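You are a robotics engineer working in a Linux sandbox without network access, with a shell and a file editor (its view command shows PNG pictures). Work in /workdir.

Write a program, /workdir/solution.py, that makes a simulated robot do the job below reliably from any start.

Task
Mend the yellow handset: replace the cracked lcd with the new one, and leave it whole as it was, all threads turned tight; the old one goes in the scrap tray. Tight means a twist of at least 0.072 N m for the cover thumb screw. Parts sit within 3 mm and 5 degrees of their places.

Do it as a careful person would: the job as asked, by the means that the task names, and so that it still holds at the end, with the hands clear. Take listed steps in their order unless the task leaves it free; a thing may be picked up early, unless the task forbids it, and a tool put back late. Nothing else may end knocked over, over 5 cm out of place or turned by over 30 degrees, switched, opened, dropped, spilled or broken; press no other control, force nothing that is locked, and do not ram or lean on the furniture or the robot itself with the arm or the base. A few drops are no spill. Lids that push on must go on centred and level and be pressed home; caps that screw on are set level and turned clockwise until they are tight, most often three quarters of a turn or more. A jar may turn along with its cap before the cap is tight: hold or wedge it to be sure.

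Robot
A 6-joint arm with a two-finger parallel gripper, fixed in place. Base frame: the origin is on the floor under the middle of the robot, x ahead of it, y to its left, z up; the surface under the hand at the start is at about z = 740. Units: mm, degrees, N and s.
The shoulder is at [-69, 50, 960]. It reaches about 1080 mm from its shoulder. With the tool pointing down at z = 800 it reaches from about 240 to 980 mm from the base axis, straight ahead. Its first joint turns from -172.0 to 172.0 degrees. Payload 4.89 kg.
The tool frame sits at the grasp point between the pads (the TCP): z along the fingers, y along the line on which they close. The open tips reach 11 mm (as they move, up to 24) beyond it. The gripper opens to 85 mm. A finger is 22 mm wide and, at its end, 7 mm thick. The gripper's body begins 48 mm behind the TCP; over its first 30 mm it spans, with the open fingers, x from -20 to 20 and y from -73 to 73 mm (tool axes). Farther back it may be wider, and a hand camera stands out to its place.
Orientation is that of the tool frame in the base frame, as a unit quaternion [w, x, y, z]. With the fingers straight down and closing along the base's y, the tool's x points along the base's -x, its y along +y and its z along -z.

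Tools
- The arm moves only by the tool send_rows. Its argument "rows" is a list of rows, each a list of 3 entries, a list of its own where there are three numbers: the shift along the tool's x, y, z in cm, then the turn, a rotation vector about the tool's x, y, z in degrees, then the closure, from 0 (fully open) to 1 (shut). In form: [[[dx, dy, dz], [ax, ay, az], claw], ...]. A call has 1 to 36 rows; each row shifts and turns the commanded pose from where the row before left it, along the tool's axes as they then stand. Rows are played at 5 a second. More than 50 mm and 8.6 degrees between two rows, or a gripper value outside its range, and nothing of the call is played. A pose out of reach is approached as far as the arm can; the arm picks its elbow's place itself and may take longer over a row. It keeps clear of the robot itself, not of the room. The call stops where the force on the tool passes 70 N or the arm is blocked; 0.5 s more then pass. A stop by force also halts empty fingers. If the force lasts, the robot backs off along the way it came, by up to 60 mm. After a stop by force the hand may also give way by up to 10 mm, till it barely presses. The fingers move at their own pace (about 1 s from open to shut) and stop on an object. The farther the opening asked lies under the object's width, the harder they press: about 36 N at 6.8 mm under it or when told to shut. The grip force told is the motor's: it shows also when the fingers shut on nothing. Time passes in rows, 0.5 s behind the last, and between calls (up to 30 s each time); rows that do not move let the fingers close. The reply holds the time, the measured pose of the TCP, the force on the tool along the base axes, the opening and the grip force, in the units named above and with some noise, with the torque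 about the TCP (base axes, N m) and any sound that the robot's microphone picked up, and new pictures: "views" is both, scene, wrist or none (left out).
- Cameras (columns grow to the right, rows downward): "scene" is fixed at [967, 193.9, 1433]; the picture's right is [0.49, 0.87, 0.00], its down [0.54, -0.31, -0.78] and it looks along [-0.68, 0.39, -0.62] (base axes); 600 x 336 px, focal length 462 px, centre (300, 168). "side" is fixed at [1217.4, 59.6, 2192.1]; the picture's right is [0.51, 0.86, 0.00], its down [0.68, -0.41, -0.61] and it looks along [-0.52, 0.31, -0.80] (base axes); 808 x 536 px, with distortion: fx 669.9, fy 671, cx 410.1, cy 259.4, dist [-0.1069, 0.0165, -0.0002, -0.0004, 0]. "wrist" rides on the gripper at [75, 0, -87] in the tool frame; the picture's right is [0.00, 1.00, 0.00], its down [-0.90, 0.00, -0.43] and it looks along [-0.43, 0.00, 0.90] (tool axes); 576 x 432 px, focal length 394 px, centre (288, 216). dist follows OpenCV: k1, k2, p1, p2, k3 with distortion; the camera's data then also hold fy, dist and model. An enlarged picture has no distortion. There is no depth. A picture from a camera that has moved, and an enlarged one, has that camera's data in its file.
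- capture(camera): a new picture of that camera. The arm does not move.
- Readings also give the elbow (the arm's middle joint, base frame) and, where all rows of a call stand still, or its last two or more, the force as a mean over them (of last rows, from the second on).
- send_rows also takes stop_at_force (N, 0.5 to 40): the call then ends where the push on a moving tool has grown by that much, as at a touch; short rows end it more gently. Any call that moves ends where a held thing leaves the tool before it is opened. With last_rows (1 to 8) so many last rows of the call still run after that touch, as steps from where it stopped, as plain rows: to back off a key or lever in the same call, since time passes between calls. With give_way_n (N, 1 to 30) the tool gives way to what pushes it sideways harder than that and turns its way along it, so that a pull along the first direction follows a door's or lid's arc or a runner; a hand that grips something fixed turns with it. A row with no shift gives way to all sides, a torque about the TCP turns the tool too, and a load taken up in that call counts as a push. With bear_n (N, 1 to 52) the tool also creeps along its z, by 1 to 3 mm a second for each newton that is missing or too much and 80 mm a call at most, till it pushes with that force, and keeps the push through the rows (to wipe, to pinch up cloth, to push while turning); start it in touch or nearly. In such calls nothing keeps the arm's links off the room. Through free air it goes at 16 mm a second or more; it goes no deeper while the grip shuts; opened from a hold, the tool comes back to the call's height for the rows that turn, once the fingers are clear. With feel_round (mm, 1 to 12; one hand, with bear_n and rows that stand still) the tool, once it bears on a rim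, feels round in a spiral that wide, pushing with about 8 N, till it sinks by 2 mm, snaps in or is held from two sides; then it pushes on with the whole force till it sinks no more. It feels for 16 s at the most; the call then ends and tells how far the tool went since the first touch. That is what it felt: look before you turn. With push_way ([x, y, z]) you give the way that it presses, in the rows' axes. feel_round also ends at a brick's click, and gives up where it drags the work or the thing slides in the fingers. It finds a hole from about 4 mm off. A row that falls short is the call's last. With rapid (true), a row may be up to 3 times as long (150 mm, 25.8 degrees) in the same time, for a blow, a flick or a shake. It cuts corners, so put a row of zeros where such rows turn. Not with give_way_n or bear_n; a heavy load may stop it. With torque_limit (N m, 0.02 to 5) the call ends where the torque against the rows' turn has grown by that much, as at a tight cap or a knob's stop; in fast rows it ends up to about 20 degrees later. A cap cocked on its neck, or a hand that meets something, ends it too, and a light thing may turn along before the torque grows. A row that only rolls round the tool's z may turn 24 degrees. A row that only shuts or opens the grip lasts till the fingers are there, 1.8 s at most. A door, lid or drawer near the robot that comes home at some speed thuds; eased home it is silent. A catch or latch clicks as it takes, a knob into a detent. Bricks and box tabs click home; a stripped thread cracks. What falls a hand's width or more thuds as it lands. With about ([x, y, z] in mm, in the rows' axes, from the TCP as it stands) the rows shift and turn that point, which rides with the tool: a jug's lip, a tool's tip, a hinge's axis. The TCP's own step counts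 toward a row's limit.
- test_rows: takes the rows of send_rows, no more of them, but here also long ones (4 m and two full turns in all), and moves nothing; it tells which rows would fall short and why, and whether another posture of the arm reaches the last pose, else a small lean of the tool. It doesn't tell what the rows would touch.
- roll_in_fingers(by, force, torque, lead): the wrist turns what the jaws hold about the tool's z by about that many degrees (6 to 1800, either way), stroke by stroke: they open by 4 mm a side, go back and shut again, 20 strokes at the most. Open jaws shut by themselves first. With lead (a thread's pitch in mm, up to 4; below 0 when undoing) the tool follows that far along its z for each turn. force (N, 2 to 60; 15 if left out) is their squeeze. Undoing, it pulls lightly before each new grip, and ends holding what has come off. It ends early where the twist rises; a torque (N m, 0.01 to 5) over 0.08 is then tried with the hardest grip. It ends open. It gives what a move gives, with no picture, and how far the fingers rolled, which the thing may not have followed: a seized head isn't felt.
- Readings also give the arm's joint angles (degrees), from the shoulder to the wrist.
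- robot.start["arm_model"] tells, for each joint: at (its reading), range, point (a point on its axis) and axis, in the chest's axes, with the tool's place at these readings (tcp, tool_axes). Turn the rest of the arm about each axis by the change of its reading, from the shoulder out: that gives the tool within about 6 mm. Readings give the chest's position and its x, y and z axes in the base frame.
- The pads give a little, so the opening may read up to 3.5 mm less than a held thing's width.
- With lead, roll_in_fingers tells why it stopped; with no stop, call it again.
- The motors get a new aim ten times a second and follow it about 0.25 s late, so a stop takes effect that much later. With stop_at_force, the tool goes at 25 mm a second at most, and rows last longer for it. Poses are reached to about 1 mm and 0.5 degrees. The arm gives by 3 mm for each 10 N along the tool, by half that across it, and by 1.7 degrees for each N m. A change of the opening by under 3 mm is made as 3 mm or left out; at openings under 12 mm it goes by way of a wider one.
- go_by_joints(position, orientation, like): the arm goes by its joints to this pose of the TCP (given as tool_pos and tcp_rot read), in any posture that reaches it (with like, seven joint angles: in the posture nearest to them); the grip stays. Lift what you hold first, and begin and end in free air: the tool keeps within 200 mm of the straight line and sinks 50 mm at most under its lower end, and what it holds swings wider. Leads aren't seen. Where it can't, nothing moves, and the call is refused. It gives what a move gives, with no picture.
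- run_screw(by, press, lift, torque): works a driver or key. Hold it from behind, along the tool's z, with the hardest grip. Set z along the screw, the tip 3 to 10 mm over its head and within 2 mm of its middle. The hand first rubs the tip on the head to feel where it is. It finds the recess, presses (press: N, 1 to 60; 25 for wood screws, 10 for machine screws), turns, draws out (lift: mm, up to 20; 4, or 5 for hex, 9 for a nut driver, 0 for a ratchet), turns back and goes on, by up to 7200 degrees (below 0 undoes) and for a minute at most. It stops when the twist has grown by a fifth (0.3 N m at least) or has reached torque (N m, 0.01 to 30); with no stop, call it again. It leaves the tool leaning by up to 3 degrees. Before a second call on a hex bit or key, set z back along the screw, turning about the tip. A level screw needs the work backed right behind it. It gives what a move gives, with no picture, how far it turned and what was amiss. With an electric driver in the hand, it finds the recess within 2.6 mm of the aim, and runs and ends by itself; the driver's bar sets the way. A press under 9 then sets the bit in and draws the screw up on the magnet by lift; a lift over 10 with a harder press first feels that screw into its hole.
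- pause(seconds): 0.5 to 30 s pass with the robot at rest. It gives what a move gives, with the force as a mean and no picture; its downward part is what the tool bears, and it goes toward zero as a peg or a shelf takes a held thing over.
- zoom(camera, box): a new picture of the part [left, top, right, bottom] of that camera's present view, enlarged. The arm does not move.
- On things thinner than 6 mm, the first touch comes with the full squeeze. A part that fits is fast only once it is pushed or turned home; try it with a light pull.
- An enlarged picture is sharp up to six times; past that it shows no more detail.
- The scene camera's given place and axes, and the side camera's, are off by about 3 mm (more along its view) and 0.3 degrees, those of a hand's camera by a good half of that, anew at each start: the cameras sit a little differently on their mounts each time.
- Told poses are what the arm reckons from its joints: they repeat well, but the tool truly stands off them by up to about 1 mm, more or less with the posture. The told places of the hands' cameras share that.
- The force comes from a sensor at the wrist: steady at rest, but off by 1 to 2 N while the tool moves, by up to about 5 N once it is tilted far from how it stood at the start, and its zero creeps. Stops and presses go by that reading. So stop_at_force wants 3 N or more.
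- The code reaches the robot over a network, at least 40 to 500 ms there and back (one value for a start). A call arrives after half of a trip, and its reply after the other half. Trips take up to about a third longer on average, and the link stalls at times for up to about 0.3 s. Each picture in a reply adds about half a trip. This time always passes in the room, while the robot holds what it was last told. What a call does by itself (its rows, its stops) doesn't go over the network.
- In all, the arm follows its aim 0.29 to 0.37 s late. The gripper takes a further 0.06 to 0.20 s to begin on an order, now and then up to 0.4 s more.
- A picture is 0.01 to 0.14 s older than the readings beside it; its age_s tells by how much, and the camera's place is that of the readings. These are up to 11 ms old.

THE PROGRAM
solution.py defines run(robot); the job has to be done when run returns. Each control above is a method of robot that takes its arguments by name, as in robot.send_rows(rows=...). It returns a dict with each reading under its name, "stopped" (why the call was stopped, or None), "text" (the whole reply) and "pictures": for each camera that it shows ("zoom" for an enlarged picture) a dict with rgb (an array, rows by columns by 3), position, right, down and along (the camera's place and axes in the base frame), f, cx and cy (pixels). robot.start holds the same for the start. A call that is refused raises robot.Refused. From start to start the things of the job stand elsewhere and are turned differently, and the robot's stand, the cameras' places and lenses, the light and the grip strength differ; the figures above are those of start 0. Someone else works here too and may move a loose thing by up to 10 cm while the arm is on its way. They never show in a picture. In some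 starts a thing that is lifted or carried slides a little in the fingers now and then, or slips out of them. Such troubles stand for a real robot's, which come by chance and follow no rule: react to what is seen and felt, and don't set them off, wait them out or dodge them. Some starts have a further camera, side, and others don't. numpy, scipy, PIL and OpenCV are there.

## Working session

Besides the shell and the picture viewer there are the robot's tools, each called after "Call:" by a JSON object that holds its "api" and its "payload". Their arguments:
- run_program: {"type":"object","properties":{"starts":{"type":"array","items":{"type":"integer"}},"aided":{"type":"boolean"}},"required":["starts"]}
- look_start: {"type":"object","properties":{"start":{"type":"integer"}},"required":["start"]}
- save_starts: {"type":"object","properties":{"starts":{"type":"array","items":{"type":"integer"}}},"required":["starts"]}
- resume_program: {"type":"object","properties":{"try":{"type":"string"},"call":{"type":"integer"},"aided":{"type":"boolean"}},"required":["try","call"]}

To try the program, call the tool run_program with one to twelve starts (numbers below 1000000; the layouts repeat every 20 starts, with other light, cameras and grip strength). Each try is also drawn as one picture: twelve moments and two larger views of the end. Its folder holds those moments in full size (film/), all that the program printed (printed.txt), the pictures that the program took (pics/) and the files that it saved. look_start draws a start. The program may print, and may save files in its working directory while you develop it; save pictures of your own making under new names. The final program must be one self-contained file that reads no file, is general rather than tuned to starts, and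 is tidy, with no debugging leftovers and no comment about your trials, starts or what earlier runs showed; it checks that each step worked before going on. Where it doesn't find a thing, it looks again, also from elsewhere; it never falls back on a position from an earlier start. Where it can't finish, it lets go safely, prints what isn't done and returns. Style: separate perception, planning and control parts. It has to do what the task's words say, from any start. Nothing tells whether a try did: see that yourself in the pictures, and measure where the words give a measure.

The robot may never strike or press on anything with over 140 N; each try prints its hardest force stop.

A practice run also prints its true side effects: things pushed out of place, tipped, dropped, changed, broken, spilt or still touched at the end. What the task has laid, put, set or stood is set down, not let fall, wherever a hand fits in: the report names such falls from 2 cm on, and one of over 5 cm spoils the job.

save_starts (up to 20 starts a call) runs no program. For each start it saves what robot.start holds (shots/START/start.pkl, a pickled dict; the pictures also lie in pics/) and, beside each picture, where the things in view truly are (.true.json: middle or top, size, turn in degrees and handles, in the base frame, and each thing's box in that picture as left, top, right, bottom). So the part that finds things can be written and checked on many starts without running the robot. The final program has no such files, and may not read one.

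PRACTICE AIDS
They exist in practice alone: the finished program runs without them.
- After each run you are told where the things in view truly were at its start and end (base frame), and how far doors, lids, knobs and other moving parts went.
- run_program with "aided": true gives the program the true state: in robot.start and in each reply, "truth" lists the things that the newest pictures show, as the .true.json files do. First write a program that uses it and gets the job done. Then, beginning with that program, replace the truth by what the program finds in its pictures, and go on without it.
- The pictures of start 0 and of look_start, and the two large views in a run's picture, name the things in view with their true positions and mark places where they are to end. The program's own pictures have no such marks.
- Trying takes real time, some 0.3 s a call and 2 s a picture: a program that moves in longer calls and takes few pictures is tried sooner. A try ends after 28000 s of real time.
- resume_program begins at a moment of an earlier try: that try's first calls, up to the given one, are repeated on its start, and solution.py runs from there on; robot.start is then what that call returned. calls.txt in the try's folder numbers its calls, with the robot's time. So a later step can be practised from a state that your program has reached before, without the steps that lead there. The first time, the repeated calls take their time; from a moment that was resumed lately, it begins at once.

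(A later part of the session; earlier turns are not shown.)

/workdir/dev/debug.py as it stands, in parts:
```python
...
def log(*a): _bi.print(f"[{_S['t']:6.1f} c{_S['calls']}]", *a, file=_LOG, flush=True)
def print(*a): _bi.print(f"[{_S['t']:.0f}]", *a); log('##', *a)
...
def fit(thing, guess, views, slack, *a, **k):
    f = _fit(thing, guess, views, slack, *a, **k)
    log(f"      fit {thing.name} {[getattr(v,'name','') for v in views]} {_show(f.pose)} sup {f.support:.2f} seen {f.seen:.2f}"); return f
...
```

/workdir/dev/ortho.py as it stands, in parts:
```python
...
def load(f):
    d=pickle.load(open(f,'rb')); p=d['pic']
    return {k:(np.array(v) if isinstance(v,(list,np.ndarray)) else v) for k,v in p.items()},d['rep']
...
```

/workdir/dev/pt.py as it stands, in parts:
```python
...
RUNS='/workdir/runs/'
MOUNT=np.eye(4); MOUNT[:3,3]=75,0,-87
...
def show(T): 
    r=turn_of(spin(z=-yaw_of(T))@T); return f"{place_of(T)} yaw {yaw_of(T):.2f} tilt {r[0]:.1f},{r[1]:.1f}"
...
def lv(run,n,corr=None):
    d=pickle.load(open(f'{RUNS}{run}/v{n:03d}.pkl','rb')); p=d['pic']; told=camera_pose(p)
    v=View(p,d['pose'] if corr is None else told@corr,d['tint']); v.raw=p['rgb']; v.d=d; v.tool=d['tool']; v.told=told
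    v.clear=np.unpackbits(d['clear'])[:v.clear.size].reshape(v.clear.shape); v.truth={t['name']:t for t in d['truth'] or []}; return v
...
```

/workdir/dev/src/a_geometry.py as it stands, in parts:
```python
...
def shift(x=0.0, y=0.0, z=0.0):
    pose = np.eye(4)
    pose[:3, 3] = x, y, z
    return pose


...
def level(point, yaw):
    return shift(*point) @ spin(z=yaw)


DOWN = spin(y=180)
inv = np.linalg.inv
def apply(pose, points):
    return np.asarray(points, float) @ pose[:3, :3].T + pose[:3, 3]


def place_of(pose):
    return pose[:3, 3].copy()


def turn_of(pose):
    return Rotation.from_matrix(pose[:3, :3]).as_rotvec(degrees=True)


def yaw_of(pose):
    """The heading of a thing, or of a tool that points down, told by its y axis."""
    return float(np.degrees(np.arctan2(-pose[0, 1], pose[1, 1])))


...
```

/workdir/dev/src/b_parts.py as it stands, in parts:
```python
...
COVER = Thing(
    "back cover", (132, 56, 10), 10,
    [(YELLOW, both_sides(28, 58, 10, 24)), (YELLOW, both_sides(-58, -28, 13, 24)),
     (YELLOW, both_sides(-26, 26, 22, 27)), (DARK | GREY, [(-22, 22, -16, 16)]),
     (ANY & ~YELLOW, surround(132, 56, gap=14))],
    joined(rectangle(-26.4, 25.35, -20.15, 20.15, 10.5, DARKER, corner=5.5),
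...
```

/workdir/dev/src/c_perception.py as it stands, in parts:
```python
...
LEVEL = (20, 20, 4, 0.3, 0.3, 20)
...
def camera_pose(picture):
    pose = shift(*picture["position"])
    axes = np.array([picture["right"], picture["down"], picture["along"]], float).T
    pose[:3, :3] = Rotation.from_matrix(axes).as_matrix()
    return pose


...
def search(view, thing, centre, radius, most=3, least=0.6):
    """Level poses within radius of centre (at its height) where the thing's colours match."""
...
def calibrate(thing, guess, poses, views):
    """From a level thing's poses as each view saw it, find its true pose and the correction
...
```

```bash
cd /workdir; cat > /tmp/a.py <<'E'
exec(open('/workdir/dev/pt.py').read())
import re
last=None;P={}
for l in open(RUNS+'023_start0/log.txt'):
    m=re.search(r'p=\[(.*?)\]',l)
    if m: last=np.array(m.group(1).split(),float)
    m=re.search(r'view v(\d+)',l)
    if m: P[int(m.group(1))]=last
for n in range(6,20):
    v=lv('023_start0',n); t=v.tool.copy(); d=place_of(t)-P[n]; t[:3,3]=P[n]
    print(n,f"{yaw_of(t):7.1f}",'view.tool - told tool',d,' mount',place_of(inv(t)@v.told))
print(place_of(v.d['mount']),turn_of(inv(MOUNT)@v.d['mount']))
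for i in range(0,20):
    s=pickle.load(open(f'/workdir/shots/{i}/start.pkl','rb'))
    w,x,y,z=s['tcp_rot']; T=shift(*s['tool_pos']); T[:3,:3]=Rotation.from_quat([x,y,z,w]).as_matrix()
    m=inv(T)@camera_pose(s['pictures']['wrist']); print(i,show(T@DOWN),'|',place_of(m),turn_of(inv(MOUNT)@m),s['pictures']['wrist']['f'])
E
python /tmp/a.py
```

```text
6  -147.6 view.tool - told tool [-0.4  -2.14  0.01]  mount [ 74.22   0.67 -87.9 ]
7   157.2 view.tool - told tool [-1.61 -1.83 -0.31]  mount [ 74.93   1.39 -87.58]
8   102.5 view.tool - told tool [-1.81 -0.65 -0.2 ]  mount [ 75.94   0.98 -87.7 ]
9    47.4 view.tool - told tool [-0.95  0.21 -0.32]  mount [ 76.19  -0.08 -87.58]
10    -7.8 view.tool - told tool [ 0.54  0.16 -0.2 ]  mount [ 75.19  -0.69 -87.7 ]
11   -62.8 view.tool - told tool [ 0.83 -1.16 -0.09]  mount [ 74.29  -0.72 -87.81]
12  -117.9 view.tool - told tool [ 0.24 -1.95 -0.  ]  mount [ 74.09   0.2  -87.9 ]
13  -117.9 view.tool - told tool [ 0.12 -1.97 -0.09]  mount [ 74.02   0.1  -87.82]
14   -62.9 view.tool - told tool [ 0.61 -0.96 -0.17]  mount [ 74.57  -0.82 -87.73]
15    -7.9 view.tool - told tool [ 0.29  0.13 -0.24]  mount [ 75.43  -0.76 -87.66]
16    47.2 view.tool - told tool [-1.1   0.29 -0.45]  mount [ 76.23   0.08 -87.45]
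17   102.2 view.tool - told tool [-2.02 -0.54 -0.39]  mount [ 75.81   1.17 -87.5 ]
18   157.2 view.tool - told tool [-1.98 -1.32 -0.24]  mount [ 74.38   1.06 -87.65]
19  -147.7 view.tool - told tool [-0.61 -2.25 -0.49]  mount [ 73.98   0.64 -87.4 ]
[ 75.7   -0.92 -87.9 ] [-0.1  -0.12 -0.06]
0 [ 148.6  595.5 1029.6] yaw -0.00 tilt 0.1,-0.0 | [ 75.7   -0.92 -87.9 ] [-0.1  -0.12 -0.06] 394.4
1 [539.8 150.9 987.1] yaw -0.00 tilt 0.2,-0.0 | [ 74.4   -0.15 -87.8 ] [-0.02 -0.05 -0.04] 394.4
2 [ 445.6  330.3 1049.3] yaw -0.00 tilt 0.0,0.1 | [ 75.68   0.7  -87.45] [-0.16 -0.03  0.13] 394.4
3 [-175.   585.2 1034. ] yaw -0.00 tilt 0.0,-0.0 | [ 73.8  -0.7 -88.1] [-0.07  0.04  0.  ] 394.4
4 [251.4 387.3 994.7] yaw -0.00 tilt 0.0,-0.0 | [ 74.3   0.5 -87.7] [-0.13 -0.02  0.1 ] 394.4
5 [ 385.3  327.4 1060.8] yaw -0.00 tilt 0.0,-0.0 | [ 74.2   0.9 -87.8] [-0.16 -0.12  0.02] 394.4
6 [ 158.7  525.9 1051.7] yaw -0.00 tilt 0.0,-0.0 | [ 75.6  -0.5 -87.4] [-0.07  0.04  0.02] 394.4
7 [ 269.4  437.3 1033.4] yaw -0.00 tilt -0.1,-0.0 | [ 75.3    1.22 -87.5 ] [-0.12 -0.05  0.04] 394.4
8 [ 149.5  462.2 1024.1] yaw -0.00 tilt 0.1,-0.0 | [ 74.     0.67 -87.5 ] [-0.05 -0.07  0.05] 394.4
9 [456.7 391.5 993.1] yaw -0.00 tilt 0.0,-0.1 | [ 76.52   0.3  -87.65] [-0.04  0.06  0.06] 394.4
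10 [ 546.1  171.6 1065.4] yaw -0.11 tilt 0.0,-0.0 | [ 76.2   -0.05 -87.5 ] [-0.11 -0.01 -0.07] 394.4
11 [ 203.7  395.5 1070.7] yaw -0.00 tilt 0.0,-0.0 | [ 74.3  -0.8 -87.7] [-0.09  0.01 -0.02] 394.4
12 [ 441.3  339.6 1011.3] yaw -0.00 tilt 0.0,-0.0 | [ 73.6  -0.2 -87.8] [-0.02  0.04  0.03] 394.4
13 [ 550.2  307.4 1056.1] yaw 0.11 tilt -0.0,-0.0 | [ 76.1    0.75 -87.6 ] [-0.19 -0.08  0.08] 394.4
14 [ 554.5   82.  1023.9] yaw -0.00 tilt 0.0,-0.1 | [ 75.72   0.9  -88.15] [0.06 0.07 0.1 ] 394.4
15 [ 634.5   76.4 1008.5] yaw -0.00 tilt 0.0,-0.0 | [ 73.9   0.1 -87.9] [-0.04 -0.04 -0.02] 394.4
16 [ -76.7  580.4 1018.2] yaw -0.00 tilt 0.1,-0.0 | [ 74.3    0.57 -87.3 ] [-0.14  0.04  0.01] 394.4
17 [ 234.3  541.5 1009.8] yaw -0.11 tilt 0.0,-0.1 | [ 74.62  -0.95 -87.55] [-0.07  0.04 -0.01] 394.4
18 [ 253.9  524.8 1079.5] yaw -0.00 tilt 0.0,-0.0 | [ 74.3   0.7 -87.7] [-0.13 -0.05 -0.01] 394.4
19 [ 434.5  466.  1001.3] yaw -0.11 tilt 0.0,-0.0 | [ 73.9    0.35 -87.9 ] [ 0.    0.01 -0.03] 394.4
```

```bash
cd /workdir; cat >> /tmp/a.py <<'E'
print()
g=level((390.3,555.2,773),0); V=[];PP=[]
for n in range(6,20):
    v=lv('023_start0',n); t=v.tool.copy(); t[:3,3]=P[n]; v.tool=t; v.pose=t@v.d['mount']; V.append(v); PP.append(fit(COVER,g,[v],LEVEL).pose)
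for idx in ([0,1,2,3,4,5,6],[7,8,9,10,11,12,13],list(range(14)),[1,3,5],[0,2,4],[2,4,6],[1,10,5],[0,11,4,7],[1,11,4,8]):
    c,k=calibrate(COVER,g,[PP[i] for i in idx],[V[i] for i in idx]); m=V[0].d['mount']@k
    ray=inv(V[0].d['mount']@V[0].d['corr'])[:3]; 
    print(idx,show(c),place_of(m),turn_of(inv(MOUNT)@m),' in-hand point:',apply(m@inv(MOUNT),(0,0,15)))
E
python /tmp/a.py | tail -9
```

```text
[0, 1, 2, 3, 4, 5, 6] [390.28 555.14 773.  ] yaw 0.15 tilt 0.0,-0.0 [ 74.7    0.26 -86.85] [-0.08 -0.23 -0.15]  in-hand point: [-0.44 -0.19 15.05]
[7, 8, 9, 10, 11, 12, 13] [390.44 555.07 773.  ] yaw 0.09 tilt 0.0,-0.0 [ 74.62   0.09 -86.55] [-0.07 -0.18 -0.07]  in-hand point: [-0.5  -0.27 15.36]
[0, 1, 2, 3, 4, 5, 6, 7, 8, 9, 10, 11, 12, 13] [390.36 555.1  773.  ] yaw 0.14 tilt 0.0,-0.0 [ 74.89   0.1  -86.46] [-0.17 -0.19 -0.13]  in-hand point: [-0.41 -0.26 15.32]
[1, 3, 5] [390.27 555.13 773.  ] yaw 0.13 tilt 0.0,-0.0 [ 74.83   0.   -86.68] [-0.12 -0.17 -0.11]  in-hand point: [-0.39 -0.32 15.16]
[0, 2, 4] [390.25 555.17 773.  ] yaw 0.11 tilt 0.0,-0.0 [ 74.56   0.09 -87.15] [-0.02 -0.18 -0.11]  in-hand point: [-0.47 -0.25 14.83]
[2, 4, 6] [390.27 555.12 773.  ] yaw 0.10 tilt 0.0,-0.0 [ 74.59   0.28 -87.  ] [-0.04 -0.24 -0.12]  in-hand point: [-0.47 -0.19 14.95]
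[1, 10, 5] [390.31 555.12 773.  ] yaw 0.14 tilt 0.0,-0.0 [ 75.23   0.43 -86.31] [-0.26 -0.28 -0.16]  in-hand point: [-0.24 -0.12 15.34]
[0, 11, 4, 7] [390.38 555.11 773.  ] yaw 0.06 tilt 0.0,-0.0 [ 74.97  -0.09 -86.32] [-0.22 -0.11 -0.07]  in-hand point: [-0.43 -0.3  15.38]
[1, 11, 4, 8] [390.35 555.09 773.  ] yaw 0.11 tilt 0.0,-0.0 [ 74.89   0.14 -86.48] [-0.16 -0.19 -0.12]  in-hand point: [-0.4  -0.23 15.3 ]
```

```bash
cd /workdir; ls; ls dev dev/src; wc -l dev/src/*; cat dev/src/a_geometry.py dev/src/b_parts.py
```

```text
__pycache__
dev
pics
runs
shots
solution.py
start0
dev:
a.png
ba.py
ba2.py
base.py
build.sh
col.py
collect.py
debug.py
e1.py
hs.png
leaf.png
lg.sh
m_scene0.png
m_scene1.png
m_wrist0.png
m_wrist1.png
mont.py
ortho.py
pt.py
resume.sh
src
src_017
t1.py
t2.py
t3.py
t4.py
t5.py
t6.py
t7.py

dev/src:
a_geometry.py
b_parts.py
c_perception.py
d_planning.py
e_control.py
f_job.py
   98 dev/src/a_geometry.py
  202 dev/src/b_parts.py
  300 dev/src/c_perception.py
  262 dev/src/d_planning.py
  167 dev/src/e_control.py
  501 dev/src/f_job.py
 1530 total
"""Replace the cracked LCD of the yellow handset.

The two thumb screws go into their stand; back cover, chassis and main board are laid on free
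spots of the table; the old LCD goes into the scrap tray and the new one into its pocket; then
all is put back in reverse order and the screws are tightened.

Units are mm, degrees, N and N m. A pose is a 4 x 4 matrix in the base frame. A thing's frame
has its origin in the middle of its underside, with x along its length.
"""
import itertools
from collections import namedtuple
from contextlib import suppress
from dataclasses import dataclass
from functools import cached_property

import cv2
import numpy as np
from scipy.spatial.transform import Rotation


class Setback(Exception):
    """A step went wrong in a way that another attempt may put right."""


class Failure(Exception):
    """The job cannot go on."""


# ======================================================================================
# Geometry
# ======================================================================================

def shift(x=0.0, y=0.0, z=0.0):
    pose = np.eye(4)
    pose[:3, 3] = x, y, z
    return pose


def spin(x=0.0, y=0.0, z=0.0):
    pose = np.eye(4)
    pose[:3, :3] = Rotation.from_rotvec([x, y, z], degrees=True).as_matrix()
    return pose


def nudge(step):
    """The pose for three shifts followed by a rotation vector."""
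    return shift(*step[:3]) @ spin(*step[3:])


def level(point, yaw):
    return shift(*point) @ spin(z=yaw)


DOWN = spin(y=180)
inv = np.linalg.inv


def apply(pose, points):
    return np.asarray(points, float) @ pose[:3, :3].T + pose[:3, 3]


def place_of(pose):
    return pose[:3, 3].copy()


def turn_of(pose):
    return Rotation.from_matrix(pose[:3, :3]).as_rotvec(degrees=True)


def yaw_of(pose):
    """The heading of a thing, or of a tool that points down, told by its y axis."""
    return float(np.degrees(np.arctan2(-pose[0, 1], pose[1, 1])))


def tilt_of(pose):
    return float(np.degrees(np.arccos(min(1.0, abs(pose[2, 2])))))


def wrap(angle):
    return (angle + 180.0) % 360.0 - 180.0


def raised(pose, height):
    return shift(z=height) @ pose


def at_height(pose, height):
    return raised(pose, height - pose[2, 3])


def laid_flat(pose, height):
    return level((*pose[:2, 3], height), yaw_of(pose))


def lattice(xs, ys, zs):
    return np.stack(np.meshgrid(xs, ys, zs, indexing="ij"), -1).reshape(-1, 3).astype(float)


# ======================================================================================
# The things on the bench: sizes, colours and markings
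# ======================================================================================

# Colour classes, as bits.
TABLE, GREY, DARK, YELLOW, ORANGE, RED, GREEN, CYAN, BLUE, OTHER = (1 << i for i in range(10))
ANY = (1 << 10) - 1

# Mixes of red, green and blue that make one side of an edge brighter than the other.
LIGHTER, DARKER = (0.33, 0.34, 0.33), (-0.33, -0.34, -0.33)
YELLOWER, GREENER, REDDER, BLUER = (0.4, 0.4, -0.8), (-1, 1, 0), (1, -1, 0), (-1, 0, 1)
GREYER, PALER = (-2, 0, 2), (-0.4, 0.27, 0.7)

# One row per sample: where it lies, the way out across it, the mix that is brighter inside,
# and the height of the wall below it (0 for a marking).
Edges = namedtuple("Edges", "points normals mixes walls")


def edge(points, normals, z, mix, wall):
    count = len(points)
    return Edges(np.c_[points, np.full(count, z)], np.c_[normals, np.zeros(count)],
                 np.tile(np.array(mix, float), (count, 1)), np.full(count, float(wall)))


def circle(x, radius, z, mix, wall=0):
    angles = np.linspace(0, 2 * np.pi, int(4 * radius) + 8, endpoint=False)
    normals = np.c_[np.cos(angles), np.sin(angles)]
    return edge([x, 0] + radius * normals, normals, z, mix, wall)


def rectangle(x0, x1, y0, y1, z, mix, wall=0, corner=1.0, sides="nesw"):
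    """The straight sides of a rectangle (n is +y, e is +x), short of its corners."""
    points, normals = [], []
    for side in sides:
        low, high = (x0, x1) if side in "ns" else (y0, y1)
        for t in np.linspace(low + corner, high - corner, int((high - low - 2 * corner) / 2) + 2):
            points.append({"n": (t, y1), "s": (t, y0), "e": (x1, t), "w": (x0, t)}[side])
            normals.append({"n": (0, 1), "s": (0, -1), "e": (1, 0), "w": (-1, 0)}[side])
    return edge(np.array(points), np.array(normals), z, mix, wall)


def joined(*edges):
    return Edges(*(np.concatenate(column) for column in zip(*edges)))


def both_sides(x0, x1, y0, y1):
    return [(x0, x1, y0, y1), (x0, x1, -y1, -y0)]


def surround(length, width, gap=4, band=6):
    x, y = length / 2 + gap, width / 2 + gap
    return both_sides(-x, x, y, y + band) + [(x, x + band, -y, y), (-x - band, -x, -y, y)]


@dataclass(frozen=True, eq=False)
class Thing:
    name: str
    size: tuple              # length, width, height
    face: float              # height at which its colours are seen
    patches: list            # (colour classes, rectangles x0 x1 y0 y1) to find it by
    edges: Edges             # to measure it by
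    boxes: list = None       # x0 x1 y0 y1 z0 z1, where it is no plain block
    seat: tuple = None       # its place in the handset's frame
    bite: float = 0.7        # height of the fingertips over its underside in the usual grip

    @cached_property
    def corners(self):
        length, width, height = self.size
        return lattice([-length / 2, length / 2], [-width / 2, width / 2], [0, height])

    @cached_property
    def outline(self):
        """Points all over its underside."""
        return lattice(*(np.linspace(-size / 2, size / 2, 9) for size in self.size[:2]), [0])

    @cached_property
    def solids(self):
        return self.boxes or [tuple(np.c_[self.corners.min(0), self.corners.max(0)].ravel())]


COVER = Thing(
    "back cover", (132, 56, 10), 10,
    [(YELLOW, both_sides(28, 58, 10, 24)), (YELLOW, both_sides(-58, -28, 13, 24)),
     (YELLOW, both_sides(-26, 26, 22, 27)), (DARK | GREY, [(-22, 22, -16, 16)]),
     (ANY & ~YELLOW, surround(132, 56, gap=14))],
    joined(rectangle(-26.4, 25.35, -20.15, 20.15, 10.5, DARKER, corner=5.5),
           rectangle(-66, 66, -28, 28, 10, YELLOWER, wall=10, corner=11),
           circle(38.8, 5.75, 10.6, BLUER),
           rectangle(-45.05, -32.9, -11.2, 11.2, 10.6, DARKER, sides="ew")),
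    seat=(0, 0, 33), bite=2.0)

CHASSIS = Thing(
    "chassis", (132, 56, 20), 18,
    [(BLUE | CYAN, both_sides(-48, -34, 11, 15)), (GREY | TABLE, [(-25, 15, -14, 14)]),
     (DARK, both_sides(-56, 56, 20, 26)), (DARK, both_sides(28, 60, 10, 20))],
    joined(rectangle(-66, 66, -28, 28, 12, DARKER, wall=12, corner=11),
           rectangle(-27.8, 25.2, -17, 17, 19.5, LIGHTER, wall=5, corner=2, sides="nsw"),
           rectangle(-49.2, -33.2, -16, 16, 19.8, BLUER, wall=5, corner=2),
           rectangle(31.7, 45.7, -7, 7, 19.2, LIGHTER, wall=5, corner=2)),
    seat=(0, 0, 21), bite=3.0)

BOARD = Thing(
    "main board", (122, 46, 4), 3,
    [(GREEN, [(-58, -24, -20, 20)]), (GREEN, [(18, 58, -20, 6)]),
     (ANY & ~GREEN, [(-19, 13, -20, 20)]), (GREY | TABLE, [(26, 44, 10, 18)])],
    joined(rectangle(-61, -22, -23, 23, 2, GREENER, wall=2, sides="nsw"),
           rectangle(16, 61, -23, 23, 2, GREENER, wall=2, sides="nse"),
           rectangle(-22.3, 16.3, -23, 23, 4.2, REDDER, wall=2, sides="ew"),
           rectangle(24.1, 46.2, 9, 20.1, 4.1, LIGHTER, wall=2)),
    seat=(0, 0, 26), bite=-1.0)

LCD_TAB = rectangle(12, 23.5, -8.05, 8.05, 5.2, REDDER, sides="nsw")

NEW_LCD = Thing(
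    "new LCD", (47, 40, 5), 5,
    [(GREEN, [(-8.7, -0.7, -4, 4)]), (ORANGE, [(14, 21, -5, 5)]),
     (GREY | TABLE, both_sides(-20, 20, 11, 17))],
    joined(circle(-4.4, 7.25, 5.2, GREENER), LCD_TAB,
           rectangle(12, 23.5, -8, 8, 5.2, REDDER, sides="e"),
           rectangle(-23.5, 23.5, -20, 20, 5, PALER, wall=5)),
    seat=(22.5, 0, 21))

OLD_LCD = Thing(
    "old LCD", (47, 40, 5), 5,
    [(ORANGE, [(14, 21, -5, 5)]), (GREY | TABLE, both_sides(-20, 20, 11, 17)),
     (GREY | TABLE, both_sides(13, 21, 11, 17)), (ANY & ~GREEN, [(-8.7, -0.7, -4, 4)]),
     (GREY | TABLE | DARK, [(-21, -12, -17, 17)])],
    joined(LCD_TAB, rectangle(-23.5, 23.5, -20, 20, 5, PALER, wall=5)),
    seat=(22.5, 0, 21))

STAND_HOLES = (-17.0, 17.0)

STAND = Thing(
    "screw stand", (60, 30, 12), 12,
    [(GREY, [(-27, 0, -12, 12)]), (GREY, [(0, 27, -12, 12)]),
     (ANY & ~GREY, both_sides(-30, 30, 19, 25)),
     (ANY & ~GREY, [(34, 40, -15, 15), (-40, -34, -15, 15)])],
    rectangle(-30, 30, -15, 15, 12.3, GREYER, wall=0.5, corner=2))

TRAY_FLOOR = 4.0

TRAY = Thing(
    "scrap tray", (110, 100, 24), 18,
    [(RED, both_sides(-48, 48, 30, 44)), (RED, [(34, 50, -40, 40), (-50, -34, -40, 40)]),
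     *((ANY & ~RED, [band]) for band in surround(110, 100, gap=10))],
    rectangle(-55, 55, -50, 50, 24, REDDER, wall=10, corner=10),
    boxes=[(-55, 55, -50, 50, 0, TRAY_FLOOR), (-55, 55, 45, 50, 0, 24), (-55, 55, -50, -45, 0, 24),
           (50, 55, -50, 50, 0, 24), (-55, -50, -50, 50, 0, 24)])


def parts_rest(name, length, width, rail):
    x, y = length / 2, width / 2
    return Thing(
        name, (length, width, 12), 5,
        [(CYAN | BLUE, [(3 - x, x - 3, 3 - y, y - 3)]),
         *((ANY & ~(CYAN | BLUE), [band]) for band in surround(length, width))],
        rectangle(-x, x, -y, y, 3, BLUER, wall=1, corner=2),
        boxes=[(-x, x, -y, y, 0, 3), (4 - x, x - 4, rail - 3, rail + 3, 0, 12),
               (4 - x, x - 4, -rail - 3, 3 - rail, 0, 12)])


SHORT_REST = parts_rest("short parts rest", 80, 58, 17)
LONG_REST = parts_rest("long parts rest", 290, 64, 20)

# The handset's frame lies on the table under its middle, with x toward its camera end.
JIG_BOXES = [(-88, 88, -42, 42, 0, 6), (-72, 72, -28, 28, 0, 21),
             (-54, -38, -35, 35, 0, 24), (38, 54, -35, 35, 0, 24), (-73, 73, -16, 16, 0, 21)]
POSTS = (-56.0, 53.0)
POST_TOP = 41.0

SCREW_SHANK = 7.0
SCREW_PITCH = 0.7
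SCREW_TRAVEL = 4.0      # from where its thread takes to where it is tight

# A screw's frame has its origin in the tip of its shank.
SCREWS = tuple(Thing("thumb screw", (15, 15, 16), 16, [], circle(0, 7.5, 16, GREYER, wall=9),
                     seat=(post, 0, 36), bite=SCREW_SHANK + 1.5) for post in POSTS)

LAYERS = (COVER, CHASSIS, BOARD)                    # over the LCD, from the top down
FITTINGS = (TRAY, SHORT_REST, LONG_REST, STAND)     # these always stand flat on the table


# ======================================================================================
# The hand's shape, in the tool's frame
# ======================================================================================

FULL_GAP = 85.0


def tip_reach(gap):
    """How far the fingertips reach past the TCP; the fingers swing on links as they close."""
    return np.sqrt(57.5 ** 2 - (37 - (FULL_GAP - gap) / 2) ** 2) - 32.9


def finger_sections(gap):
    """Cross sections of one finger from its tip upward: z, half width, inner y, outer y."""
    tip, inner = tip_reach(gap), gap / 2
    return np.array([(tip, 11, inner, inner + 7), (tip - 20, 11, inner, inner + 13),
                     (tip - 37, 11, inner, inner + 15), (tip - 45, 17, inner, inner + 28),
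                     (-48, 20, inner - 6, 73)])
```

```bash
cd /workdir; cat dev/src/c_perception.py
```

```text
# ======================================================================================
# Perception
# ======================================================================================

Fit = namedtuple("Fit", "pose support seen")

# How far a fit may stray from its first guess: three shifts, three turns in the thing's frame.
SAME_PLANE = (20, 20, 0.02, 0.01, 0.01, 20)
LEVEL = (20, 20, 4, 0.3, 0.3, 20)
ANY_POSE = (20, 20, 20, 30, 30, 20)


def chroma(rgb):
    logs = np.log(rgb + 8.0)
    return logs[..., [0, 2]] - logs[..., [1]]


def table_tint(rgb):
    """The table's colour, as ratios to green, in a picture that shows much of it."""
    soft = cv2.blur(rgb, (5, 5))[::3, ::3].reshape(-1, 3).astype(np.float32)
    tints = chroma(soft[soft[:, 1] > 50])
    tint = np.array([0.08, -0.21])
    for radius in (0.12, 0.1, 0.07, 0.05, 0.04):
        near = np.linalg.norm(tints - tint, axis=1) < radius
        if near.any():
            tint = np.median(tints[near], axis=0)
    return tint


def camera_pose(picture):
    pose = shift(*picture["position"])
    axes = np.array([picture["right"], picture["down"], picture["along"]], float).T
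    pose[:3, :3] = Rotation.from_matrix(axes).as_matrix()
    return pose


class View:
    """A picture, balanced so that the table is grey, with the camera that took it."""

    def __init__(self, picture, pose, tint):
        self.pose, self.tint = pose, tint
        self.tool = None    # for the hand's camera: where the fingers were
        self.focal = np.array([picture["f"], picture.get("fy") or picture["f"]])
        self.centre = np.array([picture["cx"], picture["cy"]]) - 0.5
        dist = picture.get("dist")
        self.radial = (0, 0, 0) if dist is None else (dist[0], dist[1], dist[4])
        gains = np.exp(-np.array([tint[0], 0, tint[1]]))
        balanced = (picture["rgb"] + 8.0) * gains - 8.0
        self.rgb = cv2.GaussianBlur(balanced.clip(0).astype(np.float32), (0, 0), 0.8)
        self.clear = np.zeros(self.rgb.shape[:2], np.uint8)
        self.hide_nothing()

    def project(self, points, camera=None):
        camera = self.pose if camera is None else camera
        local = (points - camera[:3, 3]) @ camera[:3, :3]
        flat = local[..., :2] / np.maximum(local[..., 2:], 1.0)
        r2 = np.minimum((flat ** 2).sum(-1, keepdims=True), 1.5)
        k1, k2, k3 = self.radial
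        pixels = flat * (1 + r2 * (k1 + r2 * (k2 + r2 * k3))) * self.focal + self.centre
        return pixels.clip(-3000, 3000)

    def hide_nothing(self):
        self.clear[2:-2, 2:-2] = 1

    def hide_fingers(self, gap):
        sections = finger_sections(gap)
        for side in (1, -1):
            rings = [lattice([-half - 1, half + 1], [side * (inner - 1.5), side * (outer + 3)], [z + 1])
                     for z, half, inner, outer in sections]
            for lower, upper in zip(rings, rings[1:]):
                pixels = self.project(apply(self.tool, np.r_[lower, upper]))
                cv2.fillConvexPoly(self.clear, cv2.convexHull(pixels.round().astype(np.int32)), 0)

    def sample(self, image, points, how=cv2.INTER_NEAREST):
        """The image at a two-dimensional array of points in the base frame; 0 outside."""
        return cv2.remap(image, self.project(points).astype(np.float32), None, how)

    @cached_property
    def colours(self):
        """The colour class of each pixel; 0 where the picture is hidden."""
        a, b = np.moveaxis(chroma(self.rgb), -1, 0)
        light = self.rgb[..., 1]
        tan = (np.hypot(a, b) < 0.085) & (self.clear > 0) & (light > 35)
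        table = np.median(light[tan]) if tan.mean() > 0.02 else np.median(light)
        rules = [(self.clear == 0, 0),
                 ((a > 0.55) | ((a > 0.3) & (b > 0.05)), RED),
                 ((b < -0.3) & (a > -0.15) & (a < 0.27) & (a < -0.4 * b), YELLOW),
                 ((a > 0.1) & (b < 0.05), ORANGE),
                 ((a < -0.18) & (b < 0.07), GREEN),
                 ((b > 0.38) & (a + b > -0.1), BLUE),
                 (a < -0.28, CYAN),
                 (tan & (light > 0.4 * table), TABLE),
                 (light < 0.55 * table, DARK),
                 ((b - a > 0.1) & (b < 0.38), GREY)]
        return np.select(*zip(*rules), OTHER).astype(np.uint16)


def search(view, thing, centre, radius, most=3, least=0.6):
    """Level poses within radius of centre (at its height) where the thing's colours match."""
    step = 2.0
    inner = int(radius / step)
    outer = inner + int((np.hypot(*thing.size[:2]) / 2 + 32) / step)
    ticks = np.arange(-outer, outer + 1) * step
    grid = lattice(ticks, ticks, [thing.face]).reshape(len(ticks), len(ticks), 3)
    from_above = view.sample(view.colours, grid + centre)
    window = np.arange(-inner, inner + 1) * step
    within = np.hypot(window[:, None], window) <= radius
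    found = []
    for yaw in range(0, 360, 6):
        frame = level(centre, yaw)
        turning = cv2.getRotationMatrix2D((outer, outer), -yaw, 1.0)
        colours = cv2.warpAffine(from_above, turning, from_above.shape, flags=cv2.INTER_NEAREST)
        score = 0.0
        for classes, rectangles in thing.patches:
            sums = cv2.integral((colours & classes > 0).astype(np.uint8))
            hits = area = 0
            for bounds in rectangles:
                x0, x1, y0, y1 = np.round(np.array(bounds) / step).astype(int) + (0, 1, 0, 1)
                at = [[sums[outer - inner + x:outer + inner + x + 1, outer - inner + y:outer + inner + y + 1]
                       for y in (y0, y1)] for x in (x0, x1)]
                hits = hits + at[1][1] - at[1][0] - at[0][1] + at[0][0]
                area += (x1 - x0) * (y1 - y0)
            score = score + np.log(hits.astype(np.float32) / area + 0.01)
        score = np.exp(score / len(thing.patches)) * within
        for _ in range(most):
            i, j = np.unravel_index(score.argmax(), score.shape)
            found.append((score[i, j], frame @ shift(window[i], window[j])))
            score[max(0, i - 15):i + 15, max(0, j - 15):j + 15] = 0
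    best, apart = [], 0.7 * thing.size[0]
    for score, pose in sorted(found, key=lambda entry: -entry[0]):
        if score >= least and all(np.linalg.norm(place_of(pose) - place_of(p)) > apart for p in best):
            best.append(pose)
    return best[:most]


def match_edges(view, edges, pose, reach):
    """Seek the edges within reach of where the pose puts them.

    Returns the model points that were found, their pixels, the directions across them (scaled
    to give mm), and the number of points that the view could have shown.
    """
    points = apply(pose, edges.points)
    normals = edges.normals @ pose[:3, :3].T
    rays = view.pose[:3, 3] - points
    height = rays @ pose[:3, 2]
    wall_seen = edges.walls * (rays * normals).sum(1) / np.maximum(height, 1.0)
    offsets = np.linspace(-reach - 1, reach + 1, 61)
    lines = points[:, None] + offsets[:, None] * normals[:, None]
    usable = (view.sample(view.clear, lines).min(1) > 0) & (height > 0) & (wall_seen < 0.35)

    profiles = (view.sample(view.rgb, lines, cv2.INTER_LINEAR) * edges.mixes[:, None]).sum(-1)
    pixels = view.project(points)
    along = view.project(points + np.cross(pose[:3, 2], normals)) - pixels
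    across = np.c_[along[:, 1], -along[:, 0]] / (np.linalg.norm(along, axis=1, keepdims=True) + 1e-9)
    scale = ((view.project(points + normals) - pixels) * across).sum(1)
    usable &= np.abs(scale) > 0.2
    if not usable.any():
        return points[:0], pixels[:0], pixels[:0], 0

    spacing = offsets[1] - offsets[0]
    span = int(np.clip(round(1.0 / np.median(np.abs(scale[usable])) / spacing), 1, 12))
    drops = profiles[:, :-2 * span] - profiles[:, 2 * span:]
    drops = cv2.blur(drops, (span | 1, 1))
    middle = offsets[span:-span]
    peaks = np.zeros(drops.shape, bool)
    peaks[:, 1:-1] = (drops[:, 1:-1] >= drops[:, :-2]) & (drops[:, 1:-1] > drops[:, 2:])
    merit = np.sqrt(drops.clip(0)) * peaks * np.exp(-0.5 * (middle / reach) ** 2)
    rows, best = np.arange(len(points)), merit.argmax(1).clip(1, len(middle) - 2)
    before, peak, after = (drops[rows, best + i] for i in (-1, 0, 1))
    offset = middle[best] + 0.5 * spacing * (before - after) / np.minimum(before - 2 * peak + after, -1e-6)
    found = usable & (merit.max(1) > 0) & (peak > 4.0)
    targets = view.project(points[found] + offset[found, None] * normals[found])
    return edges.points[found], targets, across[found] / scale[found, None], int(usable.sum())


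def least_misses(misses, state, sigma, noise):
    """Robust Gauss-Newton steps on misses(state), with a prior of width sigma about zero."""
    for _ in range(4):
        miss = misses(state)
        slopes = np.array([misses(state + 0.01 * unit) - miss for unit in np.eye(len(state))]).T / 0.01
        weights = (noise * (1 + (miss / noise) ** 2)) ** -2
        normal = slopes.T @ (slopes * weights[:, None]) + np.diag(sigma ** -2)
        state = state - np.linalg.solve(normal, slopes.T @ (weights * miss) + state / sigma ** 2)
    return state


def edge_misses(views, matches, pose, correction=np.eye(4)):
    return np.concatenate([
        ((view.project(apply(pose, points), view.pose @ correction) - targets) * across).sum(1)
        for view, (points, targets, across, _) in zip(views, matches)])


def fit(thing, guess, views, slack, reaches=(5, 4, 3, 2, 1.2, 0.8)):
    """Fit a thing's edges to the views. The support is the share of the edges in sight that
    were found where they belong; seen is the share of all its edges that were in sight."""
    state = np.zeros(6)
    for reach in reaches:
        matches = [match_edges(view, thing.edges, guess @ nudge(state), reach) for view in views]
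        state = least_misses(lambda step: edge_misses(views, matches, guess @ nudge(step)),
                             state, np.array(slack, float), 0.4 * reach)
    pose = guess @ nudge(state)
    in_sight = sum(match[3] for match in matches)
    pixel = np.concatenate([np.linalg.norm(match[2], axis=1) for match in matches])
    agreeing = (np.abs(edge_misses(views, matches, pose)) < np.maximum(0.5, 0.8 * pixel)).sum()
    return Fit(pose, agreeing / max(in_sight, 1), in_sight / len(views) / len(thing.edges.points))


def calibrate(thing, guess, poses, views):
    """From a level thing's poses as each view saw it, find its true pose and the correction
    of the hand camera's told place that makes the views agree. The guess gives its height."""
    matches = [match_edges(view, thing.edges, pose, 0.8) for view, pose in zip(views, poses)]
    sigma = np.array([20, 20, 0.05, 0.03, 0.03, 20, 2, 2, 3, 0.2, 0.2, 0.2])
    state = np.zeros(12)
    for noise in (10, 3, 1, 0.3):
        state = least_misses(
            lambda step: edge_misses(views, matches, guess @ nudge(step[:6]), nudge(step[6:])),
            state, sigma, noise)
    return guess @ nudge(state[:6]), nudge(state[6:])


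def finger_offset(views):
    """How far the middle between the open fingers lies beside the tool's axis, along its y."""
    misses = {"n": [], "s": []}
    for view, (side, found) in itertools.product(views, misses.items()):
        frame = view.tool @ shift(x=-11) @ spin(y=90)
        edges = rectangle(-4, 22, -FULL_GAP / 2, FULL_GAP / 2, 0, LIGHTER, sides=side)
        found.extend(edge_misses([view], [match_edges(view, edges, frame, 4)], frame))
    if min(map(len, misses.values())) < 10:
        return 0.0
    return float(np.median(misses["s"]) - np.median(misses["n"])) / 2


def merit(found):
    return found.support * min(1.0, found.seen / 0.35)


def best_fit(thing, guesses, views, slack):
    """The best of the fits from several guesses, or None if none of them is convincing."""
    if thing is COVER:
        guesses = [guess @ spin(z=turn) for guess in guesses for turn in (0, 180)]
    found = max((fit(thing, guess, views, slack) for guess in guesses), key=merit, default=None)
    return found if found is not None and merit(found) > 0.6 else None


def offset(thing, pose, other):
    """How far the thing's corners lie apart in two poses, at most: sideways and in height."""
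    apart = apply(pose, thing.corners) - apply(other, thing.corners)
    return np.hypot(apart[:, 0], apart[:, 1]).max(), np.abs(apart[:, 2]).max()


def fit_held(thing, held, view):
    """A held thing's pose in the tool's frame. It may have slid between the pads."""
    found = fit(thing, view.tool @ held, [view], SAME_PLANE)
    slack = (10, 0.3, 5, 0.1, 15, 0.3) if abs(held[1, 1]) > 0.7 else (0.3, 10, 5, 15, 0.1, 0.3)
    slides = [(0, 0, 0)] if found.support > 0.8 else itertools.product((0, -6, 6), (0, 4), (0, -10, 10))
    slid = max((fit(thing, view.tool @ shift(x, 0, z) @ spin(y=pitch) @ held, [view], slack)
                for x, z, pitch in slides), key=merit)
    if slid.support > max(0.75, found.support + 0.02):
        found = slid
    return inv(view.tool) @ found.pose if found.support > 0.55 else held


def stereo_guesses(thing, rough, table, views):
    """First guesses for a thing that may lie higher than was thought, or aslant."""
    return [guess for height, view in itertools.product((0, 7, 14, 22, 32, 42), views)
            for guess in search(view, thing, (*rough[:2, 3], table + height), 30, most=1, least=0.3)]


class Cameras:
    """Takes pictures and turns them into views."""

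    def __init__(self, robot, arm):
        self.robot, self.arm = robot, arm
        pictures = robot.start["pictures"]
        self.fixed = [name for name in pictures if name != "wrist"]
        self.tints = {}
        self.mount = inv(arm.tool) @ camera_pose(pictures["wrist"])
        self.correction = np.eye(4)

    def view(self, camera="wrist"):
        picture = self.robot.capture(camera=camera)["pictures"][camera]
        told = camera_pose(picture)
        tint = self.tints[camera] if camera in self.tints else table_tint(picture["rgb"])
        if camera != "wrist":
            return View(picture, told, tint)
        view = View(picture, told @ self.correction, tint)
        view.tool = told @ inv(self.mount) @ self.arm.fingers
        view.hide_fingers(self.arm.gap)
        return view

    def keep_tint(self, view):
        """Balance all later hand pictures like this one, which shows plenty of table."""
        self.tints["wrist"] = view.tint

    def correct(self, correction, views):
        """Apply a correction of the hand camera's place, also to the views it was found from."""
        self.correction = self.correction @ correction
        for view in views:
            view.pose = view.pose @ correction
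            view.hide_nothing()
```

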